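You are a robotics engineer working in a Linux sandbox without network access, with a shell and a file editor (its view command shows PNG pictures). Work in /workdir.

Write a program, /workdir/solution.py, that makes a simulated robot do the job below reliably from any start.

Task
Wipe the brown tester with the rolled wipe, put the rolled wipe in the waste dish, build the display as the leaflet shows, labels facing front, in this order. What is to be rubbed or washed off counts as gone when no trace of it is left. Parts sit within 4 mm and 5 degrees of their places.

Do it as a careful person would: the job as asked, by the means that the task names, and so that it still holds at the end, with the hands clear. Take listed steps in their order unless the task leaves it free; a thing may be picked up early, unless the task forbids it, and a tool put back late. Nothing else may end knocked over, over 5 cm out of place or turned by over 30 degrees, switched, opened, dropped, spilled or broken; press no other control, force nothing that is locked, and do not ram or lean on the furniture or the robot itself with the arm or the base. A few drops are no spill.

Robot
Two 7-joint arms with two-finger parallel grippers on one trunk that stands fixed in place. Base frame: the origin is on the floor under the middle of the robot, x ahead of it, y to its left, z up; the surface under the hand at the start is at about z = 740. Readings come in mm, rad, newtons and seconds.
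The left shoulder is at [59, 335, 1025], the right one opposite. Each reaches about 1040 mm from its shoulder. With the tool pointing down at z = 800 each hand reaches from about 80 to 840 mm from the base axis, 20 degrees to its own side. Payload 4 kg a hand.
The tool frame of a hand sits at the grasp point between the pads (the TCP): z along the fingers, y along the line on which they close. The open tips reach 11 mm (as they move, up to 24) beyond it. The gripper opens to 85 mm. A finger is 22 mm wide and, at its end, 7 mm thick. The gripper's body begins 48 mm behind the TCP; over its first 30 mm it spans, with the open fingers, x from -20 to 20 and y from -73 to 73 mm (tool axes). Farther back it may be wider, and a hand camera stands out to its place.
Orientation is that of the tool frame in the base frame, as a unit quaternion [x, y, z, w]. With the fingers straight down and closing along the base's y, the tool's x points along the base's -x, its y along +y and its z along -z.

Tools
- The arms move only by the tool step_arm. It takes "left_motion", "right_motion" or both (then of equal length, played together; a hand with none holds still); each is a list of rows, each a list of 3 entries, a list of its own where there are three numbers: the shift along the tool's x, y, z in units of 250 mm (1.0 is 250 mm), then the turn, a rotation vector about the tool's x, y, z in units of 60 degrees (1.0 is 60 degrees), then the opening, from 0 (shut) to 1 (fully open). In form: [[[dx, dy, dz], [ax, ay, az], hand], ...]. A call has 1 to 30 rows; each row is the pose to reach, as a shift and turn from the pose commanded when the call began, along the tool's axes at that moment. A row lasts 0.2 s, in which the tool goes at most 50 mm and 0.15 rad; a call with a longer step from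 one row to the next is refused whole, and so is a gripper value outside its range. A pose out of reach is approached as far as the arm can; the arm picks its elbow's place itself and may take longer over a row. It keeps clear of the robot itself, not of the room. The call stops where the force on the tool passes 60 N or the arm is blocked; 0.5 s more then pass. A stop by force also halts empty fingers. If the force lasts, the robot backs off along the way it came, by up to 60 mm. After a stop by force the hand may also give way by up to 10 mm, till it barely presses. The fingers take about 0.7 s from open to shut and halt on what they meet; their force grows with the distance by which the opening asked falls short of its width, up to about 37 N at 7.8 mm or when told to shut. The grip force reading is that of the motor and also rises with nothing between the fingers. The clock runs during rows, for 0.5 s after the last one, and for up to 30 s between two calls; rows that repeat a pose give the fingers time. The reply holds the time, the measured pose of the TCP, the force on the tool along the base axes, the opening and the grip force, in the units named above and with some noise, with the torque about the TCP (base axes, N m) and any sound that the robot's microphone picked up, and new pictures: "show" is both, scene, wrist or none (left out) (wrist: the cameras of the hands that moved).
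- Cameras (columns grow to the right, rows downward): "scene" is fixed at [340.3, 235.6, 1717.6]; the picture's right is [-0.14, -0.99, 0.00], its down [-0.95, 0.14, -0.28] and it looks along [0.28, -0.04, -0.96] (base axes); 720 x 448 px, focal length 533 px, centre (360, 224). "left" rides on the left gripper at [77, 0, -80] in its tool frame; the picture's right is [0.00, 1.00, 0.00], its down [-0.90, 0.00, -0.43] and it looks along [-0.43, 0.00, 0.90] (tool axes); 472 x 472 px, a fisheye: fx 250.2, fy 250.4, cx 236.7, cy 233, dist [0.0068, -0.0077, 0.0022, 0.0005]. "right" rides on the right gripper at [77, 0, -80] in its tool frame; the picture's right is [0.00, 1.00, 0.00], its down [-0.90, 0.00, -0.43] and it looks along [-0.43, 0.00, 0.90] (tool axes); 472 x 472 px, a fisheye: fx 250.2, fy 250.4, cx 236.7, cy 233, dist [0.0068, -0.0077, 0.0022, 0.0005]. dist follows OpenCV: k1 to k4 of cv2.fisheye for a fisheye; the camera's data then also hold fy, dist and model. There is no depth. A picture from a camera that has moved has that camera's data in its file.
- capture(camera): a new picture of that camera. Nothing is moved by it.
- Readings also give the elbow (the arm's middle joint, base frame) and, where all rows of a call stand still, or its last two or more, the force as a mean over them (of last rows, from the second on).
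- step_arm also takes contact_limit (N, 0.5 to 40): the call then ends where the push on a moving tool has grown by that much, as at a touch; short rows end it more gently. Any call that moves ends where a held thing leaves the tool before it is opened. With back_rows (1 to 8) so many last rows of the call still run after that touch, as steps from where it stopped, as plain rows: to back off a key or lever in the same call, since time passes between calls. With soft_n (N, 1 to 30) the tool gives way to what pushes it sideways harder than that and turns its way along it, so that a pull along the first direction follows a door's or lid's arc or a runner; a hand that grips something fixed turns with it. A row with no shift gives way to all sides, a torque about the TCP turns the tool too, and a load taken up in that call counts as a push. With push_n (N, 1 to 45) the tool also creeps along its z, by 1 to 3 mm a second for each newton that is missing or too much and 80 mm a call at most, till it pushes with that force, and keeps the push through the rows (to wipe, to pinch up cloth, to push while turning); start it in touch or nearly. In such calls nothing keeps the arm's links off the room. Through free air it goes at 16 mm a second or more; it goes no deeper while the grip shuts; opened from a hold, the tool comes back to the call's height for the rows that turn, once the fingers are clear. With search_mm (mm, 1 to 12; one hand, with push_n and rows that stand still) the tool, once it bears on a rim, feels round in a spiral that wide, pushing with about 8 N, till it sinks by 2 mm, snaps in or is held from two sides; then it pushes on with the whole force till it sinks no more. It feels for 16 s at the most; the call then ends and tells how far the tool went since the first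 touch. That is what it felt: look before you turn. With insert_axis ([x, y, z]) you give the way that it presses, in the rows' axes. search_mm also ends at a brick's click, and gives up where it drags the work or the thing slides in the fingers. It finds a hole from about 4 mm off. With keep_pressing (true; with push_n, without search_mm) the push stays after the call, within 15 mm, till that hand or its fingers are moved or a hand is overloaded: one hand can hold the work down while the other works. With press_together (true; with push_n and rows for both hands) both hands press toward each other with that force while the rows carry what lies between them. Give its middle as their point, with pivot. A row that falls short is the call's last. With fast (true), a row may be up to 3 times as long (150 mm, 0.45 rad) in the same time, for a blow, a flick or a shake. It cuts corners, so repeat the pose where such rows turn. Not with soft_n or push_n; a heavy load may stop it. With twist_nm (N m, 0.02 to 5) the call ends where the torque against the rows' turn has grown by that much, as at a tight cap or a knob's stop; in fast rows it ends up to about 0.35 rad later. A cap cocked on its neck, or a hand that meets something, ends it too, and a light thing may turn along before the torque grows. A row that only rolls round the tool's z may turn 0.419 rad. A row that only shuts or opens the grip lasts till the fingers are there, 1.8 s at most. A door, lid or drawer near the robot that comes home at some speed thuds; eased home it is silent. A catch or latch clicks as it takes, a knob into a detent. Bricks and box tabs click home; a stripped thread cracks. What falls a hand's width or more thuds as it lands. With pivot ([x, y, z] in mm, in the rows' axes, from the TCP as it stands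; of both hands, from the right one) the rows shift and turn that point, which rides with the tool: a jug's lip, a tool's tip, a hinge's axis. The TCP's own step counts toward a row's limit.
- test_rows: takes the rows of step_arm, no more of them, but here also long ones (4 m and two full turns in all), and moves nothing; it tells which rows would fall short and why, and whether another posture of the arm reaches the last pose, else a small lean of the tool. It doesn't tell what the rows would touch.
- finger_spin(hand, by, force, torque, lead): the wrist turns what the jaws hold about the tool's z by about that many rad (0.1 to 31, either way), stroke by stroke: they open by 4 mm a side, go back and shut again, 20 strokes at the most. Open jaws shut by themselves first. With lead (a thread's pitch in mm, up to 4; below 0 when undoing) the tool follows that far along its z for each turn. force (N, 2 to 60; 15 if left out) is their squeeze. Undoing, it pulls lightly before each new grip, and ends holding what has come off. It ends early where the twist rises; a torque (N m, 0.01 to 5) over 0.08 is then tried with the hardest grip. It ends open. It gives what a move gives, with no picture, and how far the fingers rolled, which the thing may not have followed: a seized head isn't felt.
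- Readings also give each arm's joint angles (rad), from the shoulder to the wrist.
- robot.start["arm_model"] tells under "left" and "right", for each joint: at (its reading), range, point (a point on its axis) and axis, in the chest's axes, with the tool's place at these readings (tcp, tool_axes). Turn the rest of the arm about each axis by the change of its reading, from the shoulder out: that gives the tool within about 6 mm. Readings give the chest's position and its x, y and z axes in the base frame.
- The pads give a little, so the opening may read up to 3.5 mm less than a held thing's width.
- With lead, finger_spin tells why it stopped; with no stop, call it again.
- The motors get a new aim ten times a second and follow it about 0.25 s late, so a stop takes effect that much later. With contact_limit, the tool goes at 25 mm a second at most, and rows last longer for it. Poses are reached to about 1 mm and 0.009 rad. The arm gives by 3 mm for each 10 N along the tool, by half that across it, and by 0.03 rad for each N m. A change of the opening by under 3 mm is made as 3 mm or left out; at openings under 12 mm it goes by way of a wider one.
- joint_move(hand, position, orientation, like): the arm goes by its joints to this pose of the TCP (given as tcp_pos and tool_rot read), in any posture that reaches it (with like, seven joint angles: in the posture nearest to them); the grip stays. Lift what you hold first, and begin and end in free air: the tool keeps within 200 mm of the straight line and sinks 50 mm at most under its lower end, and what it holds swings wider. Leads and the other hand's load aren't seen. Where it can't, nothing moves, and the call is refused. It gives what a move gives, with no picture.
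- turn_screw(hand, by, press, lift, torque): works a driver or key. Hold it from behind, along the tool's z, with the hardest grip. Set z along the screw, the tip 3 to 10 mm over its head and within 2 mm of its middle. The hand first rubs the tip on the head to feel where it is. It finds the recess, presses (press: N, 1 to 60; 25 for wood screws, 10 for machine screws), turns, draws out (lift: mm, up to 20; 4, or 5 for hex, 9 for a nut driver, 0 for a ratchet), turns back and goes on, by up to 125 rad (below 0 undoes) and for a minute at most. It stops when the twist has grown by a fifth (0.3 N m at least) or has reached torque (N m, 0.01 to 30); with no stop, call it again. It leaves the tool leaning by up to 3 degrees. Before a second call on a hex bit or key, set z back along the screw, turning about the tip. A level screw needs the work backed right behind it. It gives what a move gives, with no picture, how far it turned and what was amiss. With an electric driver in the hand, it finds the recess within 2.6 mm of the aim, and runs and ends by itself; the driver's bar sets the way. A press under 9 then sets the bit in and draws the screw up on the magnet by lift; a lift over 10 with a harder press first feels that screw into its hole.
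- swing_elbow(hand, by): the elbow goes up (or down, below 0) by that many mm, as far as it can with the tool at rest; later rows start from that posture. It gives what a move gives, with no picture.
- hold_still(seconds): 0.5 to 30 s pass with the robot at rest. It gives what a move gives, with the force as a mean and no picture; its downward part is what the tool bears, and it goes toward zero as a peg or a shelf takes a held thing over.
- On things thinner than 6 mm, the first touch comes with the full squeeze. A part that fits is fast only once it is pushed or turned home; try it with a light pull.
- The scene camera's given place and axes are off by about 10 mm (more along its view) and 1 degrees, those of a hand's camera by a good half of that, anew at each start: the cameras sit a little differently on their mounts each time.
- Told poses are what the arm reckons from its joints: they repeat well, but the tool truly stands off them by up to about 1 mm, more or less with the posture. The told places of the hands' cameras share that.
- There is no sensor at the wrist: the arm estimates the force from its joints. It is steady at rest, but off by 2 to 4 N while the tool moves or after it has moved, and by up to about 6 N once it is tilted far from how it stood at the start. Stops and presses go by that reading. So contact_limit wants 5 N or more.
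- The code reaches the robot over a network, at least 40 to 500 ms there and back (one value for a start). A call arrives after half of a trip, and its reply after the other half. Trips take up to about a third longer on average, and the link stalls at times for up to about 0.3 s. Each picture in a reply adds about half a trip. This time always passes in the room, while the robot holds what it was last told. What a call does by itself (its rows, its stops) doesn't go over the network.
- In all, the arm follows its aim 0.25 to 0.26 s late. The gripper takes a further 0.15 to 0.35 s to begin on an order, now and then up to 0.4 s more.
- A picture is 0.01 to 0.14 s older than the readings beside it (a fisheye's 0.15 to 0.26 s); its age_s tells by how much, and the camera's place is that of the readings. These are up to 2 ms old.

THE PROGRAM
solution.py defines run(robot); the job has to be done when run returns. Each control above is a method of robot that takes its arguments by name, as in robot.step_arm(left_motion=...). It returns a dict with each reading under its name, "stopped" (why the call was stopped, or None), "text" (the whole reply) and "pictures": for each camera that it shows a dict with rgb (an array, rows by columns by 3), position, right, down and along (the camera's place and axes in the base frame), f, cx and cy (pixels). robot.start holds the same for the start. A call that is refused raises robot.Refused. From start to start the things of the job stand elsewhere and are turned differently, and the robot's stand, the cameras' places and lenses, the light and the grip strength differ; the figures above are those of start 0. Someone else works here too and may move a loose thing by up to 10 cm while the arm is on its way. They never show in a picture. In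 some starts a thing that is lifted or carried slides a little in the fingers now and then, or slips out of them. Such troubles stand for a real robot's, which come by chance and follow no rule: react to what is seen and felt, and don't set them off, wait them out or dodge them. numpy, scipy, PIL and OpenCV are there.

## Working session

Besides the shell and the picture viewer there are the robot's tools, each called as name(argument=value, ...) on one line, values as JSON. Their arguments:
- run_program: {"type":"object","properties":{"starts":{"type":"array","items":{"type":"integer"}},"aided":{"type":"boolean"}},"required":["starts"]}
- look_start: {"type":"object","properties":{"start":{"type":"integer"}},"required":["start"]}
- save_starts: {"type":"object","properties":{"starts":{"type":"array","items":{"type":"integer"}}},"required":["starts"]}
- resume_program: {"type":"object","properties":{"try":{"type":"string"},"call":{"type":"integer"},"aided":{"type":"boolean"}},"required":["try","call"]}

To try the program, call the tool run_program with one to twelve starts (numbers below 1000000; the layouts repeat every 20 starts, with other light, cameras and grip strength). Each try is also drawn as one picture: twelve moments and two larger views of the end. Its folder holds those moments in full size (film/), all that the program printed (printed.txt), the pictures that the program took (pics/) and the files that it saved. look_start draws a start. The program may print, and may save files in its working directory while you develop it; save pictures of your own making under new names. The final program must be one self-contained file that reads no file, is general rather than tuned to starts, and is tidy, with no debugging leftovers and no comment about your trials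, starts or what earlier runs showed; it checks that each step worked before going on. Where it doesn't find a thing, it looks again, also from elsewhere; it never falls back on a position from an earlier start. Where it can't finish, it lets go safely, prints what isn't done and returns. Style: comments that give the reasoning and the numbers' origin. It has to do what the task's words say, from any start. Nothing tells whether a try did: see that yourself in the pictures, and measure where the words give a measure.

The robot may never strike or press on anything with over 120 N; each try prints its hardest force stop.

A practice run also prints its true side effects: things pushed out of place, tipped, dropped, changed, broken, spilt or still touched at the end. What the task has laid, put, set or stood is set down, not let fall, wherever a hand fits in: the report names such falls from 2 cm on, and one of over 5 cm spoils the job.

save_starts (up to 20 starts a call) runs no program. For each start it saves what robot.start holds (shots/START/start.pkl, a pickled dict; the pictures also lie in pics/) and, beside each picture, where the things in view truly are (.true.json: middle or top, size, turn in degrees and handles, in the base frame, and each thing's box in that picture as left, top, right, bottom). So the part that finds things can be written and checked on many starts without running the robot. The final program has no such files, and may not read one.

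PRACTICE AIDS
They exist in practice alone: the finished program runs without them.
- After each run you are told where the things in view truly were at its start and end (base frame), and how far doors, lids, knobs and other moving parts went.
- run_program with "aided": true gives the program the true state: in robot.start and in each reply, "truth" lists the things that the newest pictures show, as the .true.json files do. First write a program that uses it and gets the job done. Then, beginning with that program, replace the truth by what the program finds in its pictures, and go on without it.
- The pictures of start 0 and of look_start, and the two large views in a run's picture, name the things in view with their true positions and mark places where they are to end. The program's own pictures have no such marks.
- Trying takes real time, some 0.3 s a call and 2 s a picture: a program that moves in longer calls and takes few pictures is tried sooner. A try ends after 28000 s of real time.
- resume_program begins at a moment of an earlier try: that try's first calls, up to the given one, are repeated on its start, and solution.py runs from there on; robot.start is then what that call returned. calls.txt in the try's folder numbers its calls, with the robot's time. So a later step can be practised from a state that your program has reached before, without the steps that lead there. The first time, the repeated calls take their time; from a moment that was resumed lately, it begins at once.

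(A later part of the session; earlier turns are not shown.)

run_program(starts=[84,89,91,103,108,109,110,36,52,25], aided=true)

```text
start 84: the program ran to its end; ended at 1245 s after 499 calls; force stops 0; side effects: none; picture: runs/038_start84/film.png
truly, at the start (base frame, mm): rolled wipe middle [550.0, -322.0, 757.0], its own corners [[550.0, -270.0, 764.0], [545.0, -290.0, 762.0], [560.0, -293.0, 749.0], [562.0, -268.0, 752.0]], 11% lying open; brown tester middle [603.0, -208.0, 801.0], turned -50.0 degrees; display dish top [557.0, 302.0, 752.0], turned -88.0 degrees; side cheek middle [703.0, 381.0, 810.0], turned -88.0 degrees; side cheek middle [658.0, 290.0, 810.0], turned -88.0 degrees; header card middle [751.0, 337.0, 805.0], turned -88.0 degrees; front rail middle [610.0, 333.0, 764.0], turned -88.0 degrees; pink tester middle [741.0, -356.0, 816.0], turned -99.0 degrees; teal tester middle [743.0, -186.0, 816.0], turned -78.0 degrees; orange tester middle [722.0, -271.0, 816.0], turned -85.0 degrees; grey tester middle [641.0, -350.0, 801.0], turned -80.0 degrees; brown tester's flip lid middle [603.0, -208.0, 858.0], turned to -0.0 degrees (shut 0.0, open 150.0); grey tester's flip lid middle [641.0, -350.0, 858.0], turned to -0.0 degrees (shut 0.0, open 150.0); orange tester's flip lid middle [721.0, -271.0, 887.0], turned to -0.0 degrees (shut 0.0, open 150.0); teal tester's flip lid middle [742.0, -186.0, 887.0], turned to -0.0 degrees (shut 0.0, open 150.0); pink tester's flip lid middle [740.0, -356.0, 887.0], turned to -0.0 degrees (shut 0.0, open 150.0)
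truly, at the end (base frame, mm): rolled wipe middle [551.0, -322.0, 757.0], its own corners [[551.0, -270.0, 764.0], [546.0, -290.0, 762.0], [560.0, -293.0, 749.0], [562.0, -268.0, 751.0]], 11% lying open; brown tester middle [599.0, 66.0, 807.0], turned -88.0 degrees; display dish top [557.0, 302.0, 752.0], turned -88.0 degrees; side cheek middle [625.0, -88.0, 811.0], turned 0.0 degrees; side cheek middle [626.0, 128.0, 811.0], turned 0.0 degrees; header card middle [678.0, 20.0, 896.0], turned -90.0 degrees; front rail middle [574.0, 20.0, 782.0], turned -90.0 degrees; pink tester middle [650.0, 84.0, 847.0], turned -91.0 degrees; teal tester middle [648.0, 20.0, 847.0], turned -89.0 degrees; orange tester middle [647.0, -43.0, 847.0], turned -89.0 degrees; grey tester middle [601.0, -24.0, 807.0], turned -90.0 degrees; waste dish middle [557.0, 302.0, 762.0], turned -88.0 degrees; parts board middle [646.0, 334.0, 751.0], turned -89.0 degrees; parts board middle [647.0, -270.0, 744.0], turned -90.0 degrees
truly, parts that move: brown tester's flip lid turns from 0 (shut) to 150 (open) degrees: -0 at the start, -0 to 0.1 on the way, -0 at the end; grey tester's flip lid turns from 0 (shut) to 150 (open) degrees: -0 at the start, -0 to -0 on the way, -0 at the end; orange tester's flip lid turns from 0 (shut) to 150 (open) degrees: -0 at the start, -0 to -0 on the way, -0 at the end; teal tester's flip lid turns from 0 (shut) to 150 (open) degrees: -0 at the start, -0 to -0 on the way, -0 at the end; pink tester's flip lid turns from 0 (shut) to 150 (open) degrees: -0 at the start, -0 to -0 on the way, -0 at the end

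start 89: the program ran to its end; ended at 1093 s after 457 calls; force stops 0; side effects: none; picture: runs/038_start89/film.png
truly, at the start (base frame, mm): rolled wipe middle [552.0, -206.0, 757.0], its own corners [[560.0, -154.0, 764.0], [552.0, -173.0, 762.0], [566.0, -178.0, 749.0], [573.0, -154.0, 752.0]], 11% lying open; brown tester middle [624.0, -83.0, 801.0], turned -106.0 degrees; display dish top [564.0, 443.0, 752.0], turned -111.0 degrees; side cheek middle [730.0, 459.0, 810.0], turned -111.0 degrees; side cheek middle [653.0, 392.0, 810.0], turned -111.0 degrees; header card middle [757.0, 401.0, 805.0], turned -111.0 degrees; front rail middle [625.0, 451.0, 764.0], turned -111.0 degrees; pink tester middle [736.0, -268.0, 816.0], turned -108.0 degrees; teal tester middle [763.0, -100.0, 816.0], turned -87.0 degrees; orange tester middle [730.0, -181.0, 816.0], turned -94.0 degrees; grey tester middle [638.0, -247.0, 801.0], turned -89.0 degrees; display base middle [625.0, 120.0, 763.0], turned -90.0 degrees; brown tester's flip lid middle [624.0, -83.0, 858.0], turned to -0.0 degrees (shut 0.0, open 150.0); waste dish middle [564.0, 443.0, 762.0], turned -111.0 degrees; teal tester's flip lid middle [762.0, -100.0, 887.0], turned to -0.0 degrees (shut 0.0, open 150.0); parts board middle [659.0, 438.0, 751.0], turned -111.0 degrees
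truly, at the end (base frame, mm): rolled wipe middle [549.0, -205.0, 757.0], its own corners [[554.0, -153.0, 763.0], [547.0, -172.0, 760.0], [566.0, -178.0, 751.0], [572.0, -154.0, 754.0]], 12% lying open; brown tester middle [603.0, 166.0, 807.0], turned -91.0 degrees; display dish top [562.0, 444.0, 752.0], turned -111.0 degrees; side cheek middle [625.0, 12.0, 811.0], turned 0.0 degrees; side cheek middle [625.0, 228.0, 811.0], turned 0.0 degrees; header card middle [677.0, 120.0, 896.0], turned -90.0 degrees; front rail middle [573.0, 120.0, 782.0], turned -90.0 degrees; pink tester middle [649.0, 185.0, 847.0], turned -90.0 degrees; teal tester middle [650.0, 120.0, 847.0], turned -92.0 degrees; orange tester middle [648.0, 56.0, 847.0], turned -90.0 degrees; grey tester middle [603.0, 76.0, 807.0], turned -93.0 degrees; waste dish middle [562.0, 444.0, 762.0], turned -111.0 degrees; parts board middle [659.0, 438.0, 751.0], turned -111.0 degrees; pink tester's flip lid middle [648.0, 185.0, 918.0], turned to -0.0 degrees (shut 0.0, open 150.0); brown tester's flip lid middle [603.0, 166.0, 864.0], turned to -0.0 degrees (shut 0.0, open 150.0)
truly, parts that move: brown tester's flip lid turns from 0 (shut) to 150 (open) degrees: -0 at the start, -0 to -0 on the way, -0 at the end; teal tester's flip lid turns from 0 (shut) to 150 (open) degrees: -0 at the start, -0 to -0 on the way, -0 at the end; grey tester's flip lid turns from 0 (shut) to 150 (open) degrees: -0 at the start, -0 to -0 on the way, -0 at the end; pink tester's flip lid turns from 0 (shut) to 150 (open) degrees: -0 at the start, -0 to -0 on the way, -0 at the end; orange tester's flip lid turns from 0 (shut) to 150 (open) degrees: -0 at the start, -0 to -0 on the way, -0 at the end

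start 91: the program ran to its end; ended at 1197 s after 456 calls; force stops 0; side effects: none; picture: runs/038_start91/film.png
truly, at the start (base frame, mm): rolled wipe middle [568.0, -284.0, 757.0], its own corners [[564.0, -232.0, 764.0], [561.0, -252.0, 762.0], [575.0, -254.0, 749.0], [576.0, -229.0, 752.0]], 11% lying open; brown tester middle [600.0, -155.0, 801.0], turned -61.0 degrees; display dish top [564.0, 372.0, 752.0], turned -88.0 degrees; side cheek middle [711.0, 451.0, 810.0], turned -88.0 degrees; side cheek middle [666.0, 359.0, 810.0], turned -88.0 degrees; header card middle [758.0, 407.0, 805.0], turned -88.0 degrees; front rail middle [617.0, 403.0, 764.0], turned -88.0 degrees; pink tester middle [760.0, -306.0, 816.0], turned -96.0 degrees; teal tester middle [751.0, -136.0, 816.0], turned -75.0 degrees; orange tester middle [736.0, -222.0, 816.0], turned -82.0 degrees; grey tester middle [660.0, -306.0, 801.0], turned -77.0 degrees; brown tester's flip lid middle [600.0, -155.0, 858.0], turned to -0.0 degrees (shut 0.0, open 150.0); grey tester's flip lid middle [660.0, -306.0, 858.0], turned to -0.0 degrees (shut 0.0, open 150.0); orange tester's flip lid middle [735.0, -222.0, 887.0], turned to -0.0 degrees (shut 0.0, open 150.0); display base middle [625.0, 70.0, 763.0], turned -90.0 degrees; pink tester's flip lid middle [759.0, -306.0, 887.0], turned to -0.0 degrees (shut 0.0, open 150.0)
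truly, at the end (base frame, mm): rolled wipe middle [563.0, -284.0, 757.0], its own corners [[555.0, -232.0, 763.0], [554.0, -253.0, 759.0], [575.0, -254.0, 751.0], [575.0, -229.0, 755.0]], 13% lying open; brown tester middle [602.0, 113.0, 807.0], turned -88.0 degrees; display dish top [564.0, 372.0, 752.0], turned -88.0 degrees; side cheek middle [625.0, -38.0, 811.0], turned 0.0 degrees; side cheek middle [625.0, 178.0, 811.0], turned 0.0 degrees; header card middle [678.0, 71.0, 896.0], turned -90.0 degrees; front rail middle [574.0, 69.0, 782.0], turned -90.0 degrees; pink tester middle [649.0, 134.0, 847.0], turned -89.0 degrees; teal tester middle [649.0, 71.0, 847.0], turned -90.0 degrees; orange tester middle [647.0, 7.0, 847.0], turned -89.0 degrees; grey tester middle [601.0, 25.0, 807.0], turned -90.0 degrees; waste dish middle [564.0, 372.0, 762.0], turned -88.0 degrees; parts board middle [654.0, 404.0, 751.0], turned -88.0 degrees; pink tester's flip lid middle [648.0, 134.0, 918.0], turned to -0.0 degrees (shut 0.0, open 150.0); parts board middle [661.0, -226.0, 744.0], turned -87.0 degrees
truly, parts that move: brown tester's flip lid turns from 0 (shut) to 150 (open) degrees: -0 at the start, -0 to -0 on the way, -0 at the end; grey tester's flip lid turns from 0 (shut) to 150 (open) degrees: -0 at the start, -0 to -0 on the way, -0 at the end; orange tester's flip lid turns from 0 (shut) to 150 (open) degrees: -0 at the start, -0 to -0 on the way, -0 at the end; pink tester's flip lid turns from 0 (shut) to 150 (open) degrees: -0 at the start, -0 to -0 on the way, -0 at the end; teal tester's flip lid turns from 0 (shut) to 150 (open) degrees: -0 at the start, -0 to -0 on the way, -0 at the end

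start 103: the program ran to its end; ended at 1173 s after 461 calls; force stops 0; side effects: none; picture: runs/038_start103/film.png
truly, at the start (base frame, mm): rolled wipe middle [527.0, -314.0, 757.0], its own corners [[525.0, -262.0, 764.0], [521.0, -282.0, 762.0], [536.0, -285.0, 749.0], [538.0, -260.0, 752.0]], 12% lying open; brown tester middle [575.0, -180.0, 801.0], turned -96.0 degrees; display dish top [540.0, 311.0, 752.0], turned -91.0 degrees; side cheek middle [690.0, 384.0, 810.0], turned -91.0 degrees; side cheek middle [641.0, 294.0, 810.0], turned -91.0 degrees; header card middle [735.0, 338.0, 805.0], turned -91.0 degrees; front rail middle [594.0, 340.0, 764.0], turned -91.0 degrees; pink tester middle [719.0, -342.0, 816.0], turned -98.0 degrees; teal tester middle [715.0, -172.0, 816.0], turned -77.0 degrees; orange tester middle [697.0, -258.0, 816.0], turned -84.0 degrees; grey tester middle [619.0, -339.0, 801.0], turned -79.0 degrees; grey tester's flip lid middle [619.0, -339.0, 858.0], turned to -0.0 degrees (shut 0.0, open 150.0); brown tester's flip lid middle [575.0, -180.0, 858.0], turned to -0.0 degrees (shut 0.0, open 150.0); orange tester's flip lid middle [696.0, -258.0, 887.0], turned to -0.0 degrees (shut 0.0, open 150.0); pink tester's flip lid middle [718.0, -342.0, 887.0], turned to -0.0 degrees (shut 0.0, open 150.0); teal tester's flip lid middle [715.0, -172.0, 887.0], turned to -0.0 degrees (shut 0.0, open 150.0)
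truly, at the end (base frame, mm): rolled wipe middle [527.0, -314.0, 757.0], its own corners [[525.0, -262.0, 764.0], [521.0, -282.0, 762.0], [536.0, -285.0, 749.0], [538.0, -260.0, 752.0]], 12% lying open; brown tester middle [602.0, 65.0, 807.0], turned -89.0 degrees; display dish top [549.0, 311.0, 752.0], turned -90.0 degrees; side cheek middle [625.0, -88.0, 811.0], turned 0.0 degrees; side cheek middle [625.0, 128.0, 811.0], turned 0.0 degrees; header card middle [677.0, 20.0, 896.0], turned -90.0 degrees; front rail middle [573.0, 19.0, 782.0], turned -90.0 degrees; pink tester middle [648.0, 85.0, 847.0], turned -91.0 degrees; teal tester middle [647.0, 19.0, 847.0], turned -90.0 degrees; orange tester middle [649.0, -45.0, 847.0], turned -89.0 degrees; grey tester middle [601.0, -25.0, 807.0], turned -90.0 degrees; waste dish middle [549.0, 311.0, 762.0], turned -90.0 degrees; parts board middle [640.0, 339.0, 751.0], turned -91.0 degrees; parts board middle [622.0, -259.0, 744.0], turned -89.0 degrees
truly, parts that move: grey tester's flip lid turns from 0 (shut) to 150 (open) degrees: -0 at the start, -0 to 0.1 on the way, -0 at the end; brown tester's flip lid turns from 0 (shut) to 150 (open) degrees: -0 at the start, -0 to 0.1 on the way, -0 at the end; orange tester's flip lid turns from 0 (shut) to 150 (open) degrees: -0 at the start, -0 to -0 on the way, -0 at the end; pink tester's flip lid turns from 0 (shut) to 150 (open) degrees: -0 at the start, -0 to -0 on the way, -0 at the end; teal tester's flip lid turns from 0 (shut) to 150 (open) degrees: -0 at the start, -0 to -0 on the way, -0 at the end

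start 108: the program ran to its end; ended at 1561 s after 722 calls; force stops 0; side effects: none; picture: runs/038_start108/film.png
truly, at the start (base frame, mm): rolled wipe middle [532.0, -332.0, 757.0], its own corners [[525.0, -281.0, 764.0], [523.0, -301.0, 762.0], [538.0, -302.0, 750.0], [538.0, -277.0, 752.0]], 11% lying open; brown tester middle [559.0, -196.0, 801.0], turned -114.0 degrees; display dish top [532.0, 290.0, 752.0], turned -86.0 degrees; side cheek middle [675.0, 376.0, 810.0], turned -86.0 degrees; side cheek middle [634.0, 282.0, 810.0], turned -86.0 degrees; header card middle [725.0, 334.0, 805.0], turned -86.0 degrees; front rail middle [584.0, 324.0, 764.0], turned -86.0 degrees; pink tester middle [735.0, -344.0, 816.0], turned 18.0 degrees; teal tester middle [723.0, -172.0, 816.0], turned 46.0 degrees; orange tester middle [696.0, -260.0, 816.0], turned -78.0 degrees; grey tester middle [626.0, -349.0, 801.0], turned -73.0 degrees; grey tester's flip lid middle [626.0, -349.0, 858.0], turned to -0.0 degrees (shut 0.0, open 150.0); brown tester's flip lid middle [559.0, -195.0, 858.0], turned to -0.0 degrees (shut 0.0, open 150.0); orange tester's flip lid middle [696.0, -260.0, 887.0], turned to -0.0 degrees (shut 0.0, open 150.0); pink tester's flip lid middle [736.0, -345.0, 887.0], turned to -0.0 degrees (shut 0.0, open 150.0); teal tester's flip lid middle [724.0, -172.0, 887.0], turned to -0.0 degrees (shut 0.0, open 150.0)
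truly, at the end (base frame, mm): rolled wipe middle [533.0, -332.0, 757.0], its own corners [[526.0, -280.0, 764.0], [524.0, -301.0, 762.0], [538.0, -302.0, 749.0], [538.0, -277.0, 752.0]], 11% lying open; brown tester middle [560.0, -195.0, 801.0], turned -89.0 degrees; display dish top [532.0, 290.0, 752.0], turned -86.0 degrees; side cheek middle [626.0, -92.0, 812.0], turned 0.0 degrees; side cheek middle [626.0, 122.0, 811.0], turned 0.0 degrees; header card middle [678.0, 13.0, 900.0], turned -90.0 degrees; front rail middle [584.0, 324.0, 764.0], turned -86.0 degrees; pink tester middle [735.0, -344.0, 816.0], turned 18.0 degrees; teal tester middle [723.0, -172.0, 816.0], turned 46.0 degrees; orange tester middle [696.0, -260.0, 816.0], turned -78.0 degrees; grey tester middle [626.0, -349.0, 801.0], turned -73.0 degrees; grey tester's flip lid middle [626.0, -349.0, 858.0], turned to -0.0 degrees (shut 0.0, open 150.0); waste dish middle [532.0, 290.0, 762.0], turned -86.0 degrees; pink tester's flip lid middle [736.0, -345.0, 887.0], turned to -0.0 degrees (shut 0.0, open 150.0); parts board middle [620.0, 326.0, 751.0], turned -86.0 degrees; brown tester's flip lid middle [560.0, -195.0, 858.0], turned to -0.0 degrees (shut 0.0, open 150.0)
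truly, parts that move: grey tester's flip lid turns from 0 (shut) to 150 (open) degrees: -0 at the start, -0 to -0 on the way, -0 at the end; brown tester's flip lid turns from 0 (shut) to 150 (open) degrees: -0 at the start, -0 to -0 on the way, -0 at the end; orange tester's flip lid turns from 0 (shut) to 150 (open) degrees: -0 at the start, -0 to -0 on the way, -0 at the end; pink tester's flip lid turns from 0 (shut) to 150 (open) degrees: -0 at the start, -0 to -0 on the way, -0 at the end; teal tester's flip lid turns from 0 (shut) to 150 (open) degrees: -0 at the start, -0 to -0 on the way, -0 at the end
Stopped: the left arm has no free way to [ 677.   42. 1006.]. Not done: set the header in the display; set the rail in the display; set the pink in the display; set the teal in the display; set the orange in the display; set the brown in the display; set the grey in the display; check the display.

start 109: the program ran to its end; ended at 1102 s after 465 calls; force stops 0; side effects: none; picture: runs/038_start109/film.png
truly, at the start (base frame, mm): rolled wipe middle [552.0, -206.0, 757.0], its own corners [[560.0, -154.0, 764.0], [552.0, -173.0, 762.0], [566.0, -178.0, 749.0], [573.0, -154.0, 752.0]], 11% lying open; brown tester middle [624.0, -83.0, 801.0], turned -106.0 degrees; display dish top [564.0, 443.0, 752.0], turned -111.0 degrees; side cheek middle [730.0, 459.0, 810.0], turned -111.0 degrees; side cheek middle [653.0, 392.0, 810.0], turned -111.0 degrees; header card middle [757.0, 400.0, 805.0], turned -111.0 degrees; front rail middle [625.0, 451.0, 764.0], turned -111.0 degrees; pink tester middle [736.0, -268.0, 816.0], turned -108.0 degrees; teal tester middle [763.0, -100.0, 816.0], turned -87.0 degrees; orange tester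 middle [730.0, -181.0, 816.0], turned -94.0 degrees; grey tester middle [638.0, -247.0, 801.0], turned -89.0 degrees; display base middle [625.0, 120.0, 763.0], turned -90.0 degrees; waste dish middle [564.0, 443.0, 762.0], turned -111.0 degrees; brown tester's flip lid middle [624.0, -83.0, 858.0], turned to -0.0 degrees (shut 0.0, open 150.0); parts board middle [659.0, 438.0, 751.0], turned -111.0 degrees; teal tester's flip lid middle [762.0, -100.0, 887.0], turned to -0.0 degrees (shut 0.0, open 150.0)
truly, at the end (base frame, mm): rolled wipe middle [549.0, -205.0, 757.0], its own corners [[553.0, -153.0, 763.0], [547.0, -172.0, 760.0], [566.0, -178.0, 751.0], [571.0, -154.0, 755.0]], 12% lying open; brown tester middle [602.0, 165.0, 807.0], turned -91.0 degrees; display dish top [563.0, 443.0, 752.0], turned -111.0 degrees; side cheek middle [626.0, 11.0, 811.0], turned 0.0 degrees; side cheek middle [626.0, 228.0, 811.0], turned 0.0 degrees; header card middle [678.0, 120.0, 896.0], turned -90.0 degrees; front rail middle [574.0, 119.0, 782.0], turned -90.0 degrees; pink tester middle [649.0, 185.0, 847.0], turned -91.0 degrees; teal tester middle [649.0, 120.0, 847.0], turned -90.0 degrees; orange tester middle [648.0, 56.0, 847.0], turned -88.0 degrees; grey tester middle [603.0, 75.0, 807.0], turned -94.0 degrees; waste dish middle [563.0, 443.0, 762.0], turned -111.0 degrees; parts board middle [659.0, 438.0, 751.0], turned -111.0 degrees; pink tester's flip lid middle [648.0, 185.0, 918.0], turned to -0.0 degrees (shut 0.0, open 150.0); brown tester's flip lid middle [601.0, 165.0, 864.0], turned to -0.0 degrees (shut 0.0, open 150.0)
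truly, parts that move: brown tester's flip lid turns from 0 (shut) to 150 (open) degrees: -0 at the start, -0 to 0.1 on the way, -0 at the end; teal tester's flip lid turns from 0 (shut) to 150 (open) degrees: -0 at the start, -0 to -0 on the way, -0 at the end; grey tester's flip lid turns from 0 (shut) to 150 (open) degrees: -0 at the start, -0 to -0 on the way, -0 at the end; pink tester's flip lid turns from 0 (shut) to 150 (open) degrees: -0 at the start, -0 to -0 on the way, -0 at the end; orange tester's flip lid turns from 0 (shut) to 150 (open) degrees: -0 at the start, -0 to -0 on the way, -0 at the end

start 110: the program ran to its end; ended at 804 s after 263 calls; force stops 0; side effects: none; picture: runs/038_start110/film.png
truly, at the start (base frame, mm): rolled wipe middle [521.0, -203.0, 757.0], its own corners [[526.0, -151.0, 764.0], [519.0, -170.0, 762.0], [533.0, -175.0, 749.0], [538.0, -150.0, 752.0]], 11% lying open; brown tester middle [586.0, -76.0, 801.0], turned -103.0 degrees; display dish top [568.0, 435.0, 752.0], turned -92.0 degrees; side cheek middle [720.0, 505.0, 810.0], turned -92.0 degrees; side cheek middle [669.0, 417.0, 810.0], turned -92.0 degrees; header card middle [764.0, 458.0, 805.0], turned -92.0 degrees; front rail middle [623.0, 463.0, 764.0], turned -92.0 degrees; pink tester middle [707.0, -256.0, 816.0], turned -105.0 degrees; teal tester middle [742.0, -91.0, 816.0], turned 50.0 degrees; orange tester middle [697.0, -169.0, 816.0], turned -91.0 degrees; grey tester middle [626.0, -242.0, 801.0], turned 42.0 degrees; brown tester's flip lid middle [586.0, -76.0, 858.0], turned to -0.0 degrees (shut 0.0, open 150.0); grey tester's flip lid middle [627.0, -242.0, 858.0], turned to -0.0 degrees (shut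 0.0, open 150.0); orange tester's flip lid middle [696.0, -169.0, 887.0], turned to -0.0 degrees (shut 0.0, open 150.0); pink tester's flip lid middle [707.0, -256.0, 887.0], turned to -0.0 degrees (shut 0.0, open 150.0); teal tester's flip lid middle [742.0, -91.0, 887.0], turned to -0.0 degrees (shut 0.0, open 150.0)
truly, at the end (base frame, mm): rolled wipe middle [521.0, -203.0, 757.0], its own corners [[526.0, -151.0, 764.0], [519.0, -170.0, 762.0], [533.0, -175.0, 749.0], [538.0, -150.0, 752.0]], 11% lying open; brown tester middle [570.0, -117.0, 776.0], turned 5.0 degrees; display dish top [568.0, 435.0, 752.0], turned -92.0 degrees; side cheek middle [720.0, 505.0, 810.0], turned -92.0 degrees; side cheek middle [669.0, 417.0, 810.0], turned -92.0 degrees; header card middle [764.0, 458.0, 805.0], turned -92.0 degrees; front rail middle [623.0, 463.0, 764.0], turned -92.0 degrees; pink tester middle [707.0, -256.0, 816.0], turned -105.0 degrees; teal tester middle [742.0, -91.0, 816.0], turned 50.0 degrees; orange tester middle [697.0, -169.0, 816.0], turned -91.0 degrees; grey tester middle [626.0, -242.0, 801.0], turned 42.0 degrees; waste dish middle [568.0, 435.0, 762.0], turned -92.0 degrees; parts board middle [659.0, 462.0, 751.0], turned -92.0 degrees; grey tester's flip lid middle [627.0, -242.0, 858.0], turned to -0.0 degrees (shut 0.0, open 150.0); pink tester's flip lid middle [707.0, -256.0, 887.0], turned to -0.0 degrees (shut 0.0, open 150.0); brown tester's flip lid middle [564.0, -174.0, 775.0], turned to -0.0 degrees (shut 0.0, open 150.0)
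truly, parts that move: brown tester's flip lid turns from 0 (shut) to 150 (open) degrees: -0 at the start, -0 to -0 on the way, -0 at the end; grey tester's flip lid turns from 0 (shut) to 150 (open) degrees: -0 at the start, -0 to -0 on the way, -0 at the end; orange tester's flip lid turns from 0 (shut) to 150 (open) degrees: -0 at the start, -0 to -0 on the way, -0 at the end; pink tester's flip lid turns from 0 (shut) to 150 (open) degrees: -0 at the start, -0 to -0 on the way, -0 at the end; teal tester's flip lid turns from 0 (shut) to 150 (open) degrees: -0 at the start, -0 to -0 on the way, -0 at the end
Stopped: the brown can't be found. Not done: wipe the brown tester's lid; wipe the brown tester's sides; put the wipe in the waste dish; set the brown tester aside; set the first cheek in the display; set the second cheek in the display; set the header in the display; set the rail in the display; set the pink in the display; set the teal in the display; set the orange in the display; set the brown in the display; set the grey in the display; check the display.

start 36: the program ran to its end; ended at 1003 s after 336 calls; force stops 0; side effects: none; picture: runs/038_start36/film.png
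truly, at the start (base frame, mm): rolled wipe middle [531.0, -217.0, 757.0], its own corners [[535.0, -165.0, 764.0], [529.0, -185.0, 762.0], [543.0, -189.0, 749.0], [548.0, -164.0, 752.0]], 11% lying open; brown tester middle [610.0, -86.0, 801.0], turned -75.0 degrees; display dish top [532.0, 370.0, 752.0], turned -92.0 degrees; side cheek middle [684.0, 440.0, 810.0], turned -92.0 degrees; side cheek middle [633.0, 352.0, 810.0], turned -92.0 degrees; header card middle [728.0, 394.0, 805.0], turned -92.0 degrees; front rail middle [587.0, 398.0, 764.0], turned -92.0 degrees; pink tester middle [723.0, -258.0, 816.0], turned 7.0 degrees; teal tester middle [736.0, -101.0, 816.0], turned -84.0 degrees; orange tester middle [707.0, -183.0, 816.0], turned -91.0 degrees; grey tester middle [633.0, -264.0, 801.0], turned -46.0 degrees; brown tester's flip lid middle [609.0, -86.0, 858.0], turned to -0.0 degrees (shut 0.0, open 150.0); grey tester's flip lid middle [633.0, -264.0, 858.0], turned to -0.0 degrees (shut 0.0, open 150.0); orange tester's flip lid middle [706.0, -183.0, 887.0], turned to -0.0 degrees (shut 0.0, open 150.0); pink tester's flip lid middle [723.0, -259.0, 887.0], turned to -0.0 degrees (shut 0.0, open 150.0); teal tester's flip lid middle [735.0, -101.0, 887.0], turned to -0.0 degrees (shut 0.0, open 150.0)
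truly, at the end (base frame, mm): rolled wipe middle [531.0, -217.0, 757.0], its own corners [[535.0, -165.0, 764.0], [529.0, -185.0, 762.0], [543.0, -189.0, 749.0], [548.0, -164.0, 752.0]], 11% lying open; brown tester middle [610.0, -87.0, 801.0], turned -91.0 degrees; display dish top [533.0, 370.0, 752.0], turned -92.0 degrees; side cheek middle [625.0, 17.0, 811.0], turned 0.0 degrees; side cheek middle [626.0, 228.0, 812.0], turned 0.0 degrees; header card middle [704.0, 494.0, 761.0], turned -93.0 degrees; front rail middle [588.0, 398.0, 764.0], turned -92.0 degrees; pink tester middle [723.0, -258.0, 816.0], turned 7.0 degrees; teal tester middle [736.0, -101.0, 816.0], turned -84.0 degrees; orange tester middle [707.0, -183.0, 816.0], turned -91.0 degrees; grey tester middle [633.0, -264.0, 801.0], turned -46.0 degrees; waste dish middle [533.0, 370.0, 762.0], turned -92.0 degrees; parts board middle [624.0, 397.0, 751.0], turned -92.0 degrees; grey tester's flip lid middle [633.0, -264.0, 858.0], turned to -0.0 degrees (shut 0.0, open 150.0); pink tester's flip lid middle [723.0, -259.0, 887.0], turned to -0.0 degrees (shut 0.0, open 150.0); orange tester's flip lid middle [706.0, -183.0, 887.0], turned to -0.0 degrees (shut 0.0, open 150.0)
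truly, parts that move: brown tester's flip lid turns from 0 (shut) to 150 (open) degrees: -0 at the start, -0 to -0 on the way, -0 at the end; grey tester's flip lid turns from 0 (shut) to 150 (open) degrees: -0 at the start, -0 to -0 on the way, -0 at the end; orange tester's flip lid turns from 0 (shut) to 150 (open) degrees: -0 at the start, -0 to -0 on the way, -0 at the end; pink tester's flip lid turns from 0 (shut) to 150 (open) degrees: -0 at the start, -0 to -0 on the way, -0 at the end; teal tester's flip lid turns from 0 (shut) to 150 (open) degrees: -0 at the start, -0 to -0 on the way, -0 at the end
Stopped: the header can't be gripped. Not done: set the header in the display; set the rail in the display; set the pink in the display; set the teal in the display; set the orange in the display; set the brown in the display; set the grey in the display; check the display.

start 52: the program ran to its end; ended at 1761 s after 863 calls; force stops 0; side effects: none; picture: runs/038_start52/film.png
truly, at the start (base frame, mm): rolled wipe middle [568.0, -304.0, 757.0], its own corners [[558.0, -253.0, 764.0], [557.0, -273.0, 762.0], [572.0, -273.0, 749.0], [570.0, -248.0, 752.0]], 11% lying open; brown tester middle [594.0, -164.0, 801.0], turned -86.0 degrees; display dish top [552.0, 330.0, 752.0], turned -84.0 degrees; side cheek middle [692.0, 421.0, 810.0], turned -84.0 degrees; side cheek middle [654.0, 326.0, 810.0], turned -84.0 degrees; header card middle [743.0, 381.0, 805.0], turned -84.0 degrees; front rail middle [602.0, 366.0, 764.0], turned -84.0 degrees; pink tester middle [750.0, -325.0, 816.0], turned 151.0 degrees; teal tester middle [731.0, -133.0, 816.0], turned -67.0 degrees; orange tester middle [727.0, -220.0, 816.0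], turned -74.0 degrees; grey tester middle [663.0, -314.0, 801.0], turned -69.0 degrees; brown tester's flip lid middle [594.0, -164.0, 858.0], turned to -0.0 degrees (shut 0.0, open 150.0); grey tester's flip lid middle [663.0, -314.0, 858.0], turned to -0.0 degrees (shut 0.0, open 150.0); orange tester's flip lid middle [726.0, -221.0, 887.0], turned to -0.0 degrees (shut 0.0, open 150.0); teal tester's flip lid middle [730.0, -133.0, 887.0], turned to -0.0 degrees (shut 0.0, open 150.0); pink tester's flip lid middle [750.0, -324.0, 887.0], turned to -0.0 degrees (shut 0.0, open 150.0)
truly, at the end (base frame, mm): rolled wipe middle [568.0, -304.0, 757.0], its own corners [[558.0, -253.0, 764.0], [557.0, -273.0, 762.0], [572.0, -273.0, 749.0], [570.0, -248.0, 752.0]], 11% lying open; brown tester middle [593.0, -163.0, 801.0], turned -91.0 degrees; display dish top [552.0, 330.0, 752.0], turned -84.0 degrees; side cheek middle [625.0, -32.0, 811.0], turned -90.0 degrees; side cheek middle [635.0, 250.0, 765.0], turned 2.0 degrees; header card middle [673.0, 95.0, 868.0], turned -91.0 degrees; front rail middle [601.0, 366.0, 764.0], turned -84.0 degrees; pink tester middle [750.0, -325.0, 816.0], turned 151.0 degrees; teal tester middle [731.0, -133.0, 816.0], turned -67.0 degrees; orange tester middle [727.0, -220.0, 816.0], turned -74.0 degrees; grey tester middle [663.0, -314.0, 801.0], turned -69.0 degrees; grey tester's flip lid middle [663.0, -314.0, 858.0], turned to -0.0 degrees (shut 0.0, open 150.0); waste dish middle [552.0, 330.0, 762.0], turned -84.0 degrees; parts board middle [637.0, 370.0, 751.0], turned -83.0 degrees; pink tester's flip lid middle [750.0, -324.0, 887.0], turned to -0.0 degrees (shut 0.0, open 150.0); brown tester's flip lid middle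 [593.0, -163.0, 858.0], turned to -0.0 degrees (shut 0.0, open 150.0)
truly, parts that move: brown tester's flip lid turns from 0 (shut) to 150 (open) degrees: -0 at the start, -0 to -0 on the way, -0 at the end; grey tester's flip lid turns from 0 (shut) to 150 (open) degrees: -0 at the start, -0 to -0 on the way, -0 at the end; orange tester's flip lid turns from 0 (shut) to 150 (open) degrees: -0 at the start, -0 to -0 on the way, -0 at the end; teal tester's flip lid turns from 0 (shut) to 150 (open) degrees: -0 at the start, -0 to -0 on the way, -0 at the end; pink tester's flip lid turns from 0 (shut) to 150 (open) degrees: -0 at the start, -0 to -0 on the way, -0 at the end
Stopped: stopped in row 4 (left hand): the arm was blocked (arm near the other arm); the commanded pose is now the measured one. Not done: set the header in the display; set the rail in the display; set the pink in the display; set the teal in the display; set the orange in the display; set the brown in the display; set the grey in the display; check the display.

start 25: the program ran to its end; ended at 1188 s after 465 calls; force stops 0; side effects: none; picture: runs/038_start25/film.png
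truly, at the start (base frame, mm): rolled wipe middle [561.0, -118.0, 757.0], its own corners [[565.0, -66.0, 764.0], [558.0, -85.0, 762.0], [573.0, -89.0, 749.0], [577.0, -65.0, 752.0]], 11% lying open; brown tester middle [624.0, 10.0, 801.0], turned -102.0 degrees; display dish top [530.0, 478.0, 752.0], turned -91.0 degrees; side cheek middle [680.0, 551.0, 810.0], turned -91.0 degrees; side cheek middle [631.0, 462.0, 810.0], turned -91.0 degrees; header card middle [725.0, 505.0, 805.0], turned -91.0 degrees; front rail middle [584.0, 507.0, 764.0], turned -91.0 degrees; pink tester middle [748.0, -168.0, 816.0], turned -104.0 degrees; teal tester middle [764.0, 1.0, 816.0], turned -83.0 degrees; orange tester middle [723.0, -91.0, 816.0], turned -167.0 degrees; grey tester middle [649.0, -153.0, 801.0], turned -85.0 degrees; grey tester's flip lid middle [648.0, -154.0, 858.0], turned to -0.0 degrees (shut 0.0, open 150.0); brown tester's flip lid middle [624.0, 10.0, 858.0], turned to -0.0 degrees (shut 0.0, open 150.0); orange tester's flip lid middle [723.0, -91.0, 887.0], turned to -0.0 degrees (shut 0.0, open 150.0); pink tester's flip lid middle [747.0, -168.0, 887.0], turned to -0.0 degrees (shut 0.0, open 150.0); teal tester's flip lid middle [763.0, 1.0, 887.0], turned to -0.0 degrees (shut 0.0, open 150.0)
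truly, at the end (base frame, mm): rolled wipe middle [557.0, -117.0, 757.0], its own corners [[558.0, -65.0, 763.0], [553.0, -85.0, 760.0], [572.0, -89.0, 751.0], [576.0, -65.0, 755.0]], 12% lying open; brown tester middle [601.0, 265.0, 807.0], turned -94.0 degrees; display dish top [531.0, 479.0, 752.0], turned -91.0 degrees; side cheek middle [625.0, 112.0, 811.0], turned 0.0 degrees; side cheek middle [625.0, 328.0, 811.0], turned 0.0 degrees; header card middle [677.0, 220.0, 896.0], turned -90.0 degrees; front rail middle [574.0, 220.0, 782.0], turned -90.0 degrees; pink tester middle [649.0, 284.0, 847.0], turned -92.0 degrees; teal tester middle [649.0, 219.0, 847.0], turned -92.0 degrees; orange tester middle [648.0, 155.0, 847.0], turned -91.0 degrees; grey tester middle [600.0, 174.0, 807.0], turned -90.0 degrees; waste dish middle [531.0, 479.0, 762.0], turned -91.0 degrees; parts board middle [619.0, 507.0, 751.0], turned -91.0 degrees; pink tester's flip lid middle [648.0, 284.0, 918.0], turned to -0.0 degrees (shut 0.0, open 150.0); brown tester's flip lid middle [601.0, 265.0, 864.0], turned to -0.0 degrees (shut 0.0, open 150.0); teal tester's flip lid middle [648.0, 219.0, 918.0], turned to -0.0 degrees (shut 0.0, open 150.0)
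truly, parts that move: grey tester's flip lid turns from 0 (shut) to 150 (open) degrees: -0 at the start, -0 to 0.1 on the way, -0 at the end; brown tester's flip lid turns from 0 (shut) to 150 (open) degrees: -0 at the start, -0 to 0.1 on the way, -0 at the end; orange tester's flip lid turns from 0 (shut) to 150 (open) degrees: -0 at the start, -0 to -0 on the way, -0 at the end; pink tester's flip lid turns from 0 (shut) to 150 (open) degrees: -0 at the start, -0 to -0 on the way, -0 at the end; teal tester's flip lid turns from 0 (shut) to 150 (open) degrees: -0 at the start, -0 to -0 on the way, -0 at the end
```

```bash
cd /workdir && ls runs | tail -14 && for r in 038_start108 038_start110 038_start36 038_start52; do echo "== $r"; grep -E "EXC|DROPPED|REFUSED|RECOVER|PUSH|INSPECT \w+( cheek)? False|CHECK False" runs/$r/log.txt | cut -c1-200 | head -30; done
```

```text
037_start110
037_start111
037_start112
037_start113
038_start103
038_start108
038_start109
038_start110
038_start25
038_start36
038_start52
038_start84
038_start89
038_start91
== 038_start108
 273.5 #99 LID_IS_CLEAN CHECK False
 333.8 #126 SIDE_IS_CLEAN CHECK False
 357.5 #135 SIDE_IS_CLEAN CHECK False
 392.4 #147 SIDE_IS_CLEAN CHECK False
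 416.1 #156 SIDE_IS_CLEAN CHECK False
 438.9 #167 DISH_IS_FILLED CHECK False
 842.5 #383 EXC in install Trouble the header won't go in
 843.9 #384 RECOVER done
 866.3 #399 EXC in install NoWay the left arm has no free way to [677.  40. 996.]
 892.6 #406 RECOVER done
 933.2 #423 EXC in install NoWay the left arm has no free way to [678.  42. 996.]
 957.6 #429 RECOVER done
1190.3 #563 EXC in install NoWay the left arm has no free way to [679.  40. 998.]
1208.0 #568 REFUSED joint_move it found no way there; nothing moved
1208.0 #568 RECOVER done
1286.7 #611 EXC in install NoWay the left arm has no free way to [ 677.   43. 1006.]
1312.9 #617 RECOVER done
1401.1 #665 EXC in install NoWay the left arm has no free way to [678.  40. 999.]
1425.4 #671 RECOVER done
1466.2 #688 EXC in install NoWay the left arm has no free way to [677.  42. 999.]
1490.7 #694 RECOVER done
1534.3 #713 EXC in install NoWay the left arm has no free way to [ 677.   42. 1006.]
== 038_start110
 155.6 #58 DROPPED brown carry/place/travel/play [array([575.5,  20.5, 897.3]), array([ 449.9, -519.9, 1009.9])]
 155.6 #58 EXC in stand_at_station Dropped the brown is not where it was
 155.6 #58 EXC in wipe_lid Dropped the brown is not where it was
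 309.8 #108 EXC in find_again Trouble the brown can't be found
 309.8 #108 EXC in recover Trouble the brown can't be found
 309.8 #108 RECOVER done
 317.4 #111 EXC in stand_at_station Moved the brown is not where it was
 317.4 #111 EXC in wipe_lid Moved the brown is not where it was
 472.9 #159 EXC in find_again Trouble the brown can't be found
 472.9 #159 EXC in recover Trouble the brown can't be found
 472.9 #159 RECOVER done
 480.0 #162 EXC in stand_at_station Moved the brown is not where it was
 480.0 #162 EXC in wipe_lid Moved the brown is not where it was
 637.7 #211 EXC in find_again Trouble the brown can't be found
 637.7 #211 EXC in recover Trouble the brown can't be found
 637.7 #211 RECOVER done
 645.1 #214 EXC in stand_at_station Moved the brown is not where it was
 645.1 #214 EXC in wipe_lid Moved the brown is not where it was
 797.8 #262 EXC in find_again Trouble the brown can't be found
 797.8 #262 EXC in recover Trouble the brown can't be found
== 038_start36
 296.8 #99 LID_IS_CLEAN CHECK False
 363.7 #126 SIDE_IS_CLEAN CHECK False
 389.5 #135 SIDE_IS_CLEAN CHECK False
 427.2 #147 SIDE_IS_CLEAN CHECK False
 454.5 #156 SIDE_IS_CLEAN CHECK False
 480.0 #167 DISH_IS_FILLED CHECK False
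 564.7 #195 EXC in install NoWay the left arm has no free way to [653.  12. 893.]
 570.8 #197 RECOVER done
 615.8 #213 EXC in install Moved the second cheek is not where it was
 630.4 #219 RECOVER done
 729.2 #259 DROPPED header carry/place/travel/play [array([712.5, 344.4, 977. ]), array([ 451. , -519.9, 1010.8])]
 729.2 #259 EXC in install Dropped the header is not where it was
 749.5 #267 RECOVER done
 749.5 #267 EXC in plan NoGrip the header can't be gripped
 749.5 #267 EXC in install NoGrip the header can't be gripped
 787.7 #277 RECOVER done
 787.7 #277 EXC in plan NoGrip the header can't be gripped
 787.7 #277 EXC in install NoGrip the header can't be gripped
 824.5 #287 RECOVER done
 824.5 #287 PUSH
 846.5 #292 EXC in plan NoGrip the header can't be gripped
 846.5 #292 EXC in install NoGrip the header can't be gripped
 877.8 #304 RECOVER done
 877.8 #304 EXC in plan NoGrip the header can't be gripped
 877.8 #304 EXC in install NoGrip the header can't be gripped
 914.1 #314 RECOVER done
 914.1 #314 EXC in plan NoGrip the header can't be gripped
 914.1 #314 EXC in install NoGrip the header can't be gripped
 950.1 #324 RECOVER done
 950.1 #324 EXC in plan NoGrip the header can't be gripped
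== 038_start52
 252.6 #100 LID_IS_CLEAN CHECK False
 307.8 #127 SIDE_IS_CLEAN CHECK False
 329.7 #136 SIDE_IS_CLEAN CHECK False
 362.4 #148 SIDE_IS_CLEAN CHECK False
 385.2 #157 SIDE_IS_CLEAN CHECK False
 405.8 #168 DISH_IS_FILLED CHECK False
 474.9 #198 DROPPED first cheek carry/place/travel/play [array([631.8, 392. , 963.8]), array([ 450.1, -519.8, 1010. ])]
 474.9 #198 EXC in install Dropped the first cheek is not where it was
 585.4 #233 RECOVER done
 585.4 #233 EXC in plan NoGrip the first cheek can't be gripped
 585.4 #233 EXC in install NoGrip the first cheek can't be gripped
 736.4 #269 RECOVER done
 923.6 #344 EXC in install Moved the second cheek is not where it was
 935.6 #350 RECOVER done
1167.6 #493 EXC in install NoWay the left arm has no free way to [677.  63. 985.]
1184.2 #498 REFUSED joint_move it found no way there; nothing moved
1184.2 #498 RECOVER done
1205.0 #505 EXC in install NoWay the left arm has no free way to [677.  63. 970.]
1221.7 #510 REFUSED joint_move it found no way there; nothing moved
1221.7 #510 RECOVER done
1392.1 #632 EXC in install Trouble the header won't go in
1393.3 #633 RECOVER done
1546.4 #753 EXC in install Trouble the header won't go in
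1547.6 #754 RECOVER done
1554.8 #759 EXC in install NoWay the left arm has no free way to [677.  72. 954.]
1556.0 #760 EXC in recover NoWay the left arm has no free way to [ 677.   73. 1004.]
1579.5 #765 RECOVER done
1685.6 #831 EXC in install NoWay the left arm has no free way to [677.  53. 955.]
1704.3 #837 REFUSED joint_move it found no way there; nothing moved
1704.3 #837 RECOVER done
```

```bash
cd /workdir && wc -l src/*.py && cat lg.sh sh.sh mk.sh && cat src/y_push.txt
```

```text
   145 src/a_geometry.py
   186 src/b_shapes.py
   325 src/c_vision.py
   417 src/d_motion.py
   299 src/e_finder.py
   463 src/f_job.py
   252 src/g_wipe.py
    18 src/h_run.py
    80 src/z_debug.py
  2185 total
#!/bin/bash
# lg.sh run [width] [pattern]: the main events of a log
grep -E "${3:-PLAN|HAND_OVER|INJECT|RELOCATE|CHECK|DROPPED|joint_move|GAUGE|INSPECT|EXC|TRUTH|REFUSED|FIND_AGAIN|stopped|END|reach|click|thud|TOUCH|done}" /workdir/runs/$1/log.txt | grep -v "as was asked" | sed -E "s/\{'contact_limit': ([0-9]+)\}/cl\1/; s/REFIT_FROM_TWO_SIDES //; s/IS_SEATED //; s/ +/ /g; s/^ ?[0-9.]+ //" | cut -c1-${2:-170}
#!/bin/bash
# sh.sh run from to [width]: log lines of calls from..to
awk -v a=$2 -v b=$3 '{n=substr($2,2)+0; if(n>=a&&n<=b)print}' /workdir/runs/$1/log.txt | grep -v "pic [0-9]* [lr]" | grep -v "${5:-XXXX}" | sed -E "s/\{'contact_limit': ([0-9]+)\}/cl\1/; s/ +/ /g; s/stops so far.*stopped/STOP/; s/stopped in row ([0-9]+) .*as much as was asked.*/TOUCH\1/; s/^ ?[0-9.]+ //; s/ tester//; s/refit_from_two_sides/r2/; s/\[ /[/g" | cut -c1-${4:-150}
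#!/bin/bash
# mk.sh [final] : joins src into solution.py
cd /workdir; if [ "$1" = final ]; then cat src/[a-h]_*.py > solution.py; else cat src/[a-h]_*.py src/z_debug.py $@ > solution.py; fi; python3 -m py_compile solution.py && wc -l solution.py

_install0 = Wiper.install
def _install(self, name):
    h = self.things["header"]
    if name == "header" and h.pose.p[0] > 755 and not _S.get("pushed"):
        _S["pushed"] = 1; a = self.left; a.opening = 0; self.park(self.right)
        top = h.pose.at((0, 0, 115)); n = -h.pose.R[:, 1] * FLAT; R = a.leaning(top, 90, 25)
        tool = lambda d, z: Pose(top + d * n + z * Z - 24 * R[:, 2], R)
        _log("PUSH"); self.travel(a, tool(30, 40)); self.move(a, tool(30, -10)); self.move(a, tool(-4, -10), 5); self.move(a, tool(30, -10)); self.lift(a, 50)
    _install0(self, name)
Wiper.install = _install
```

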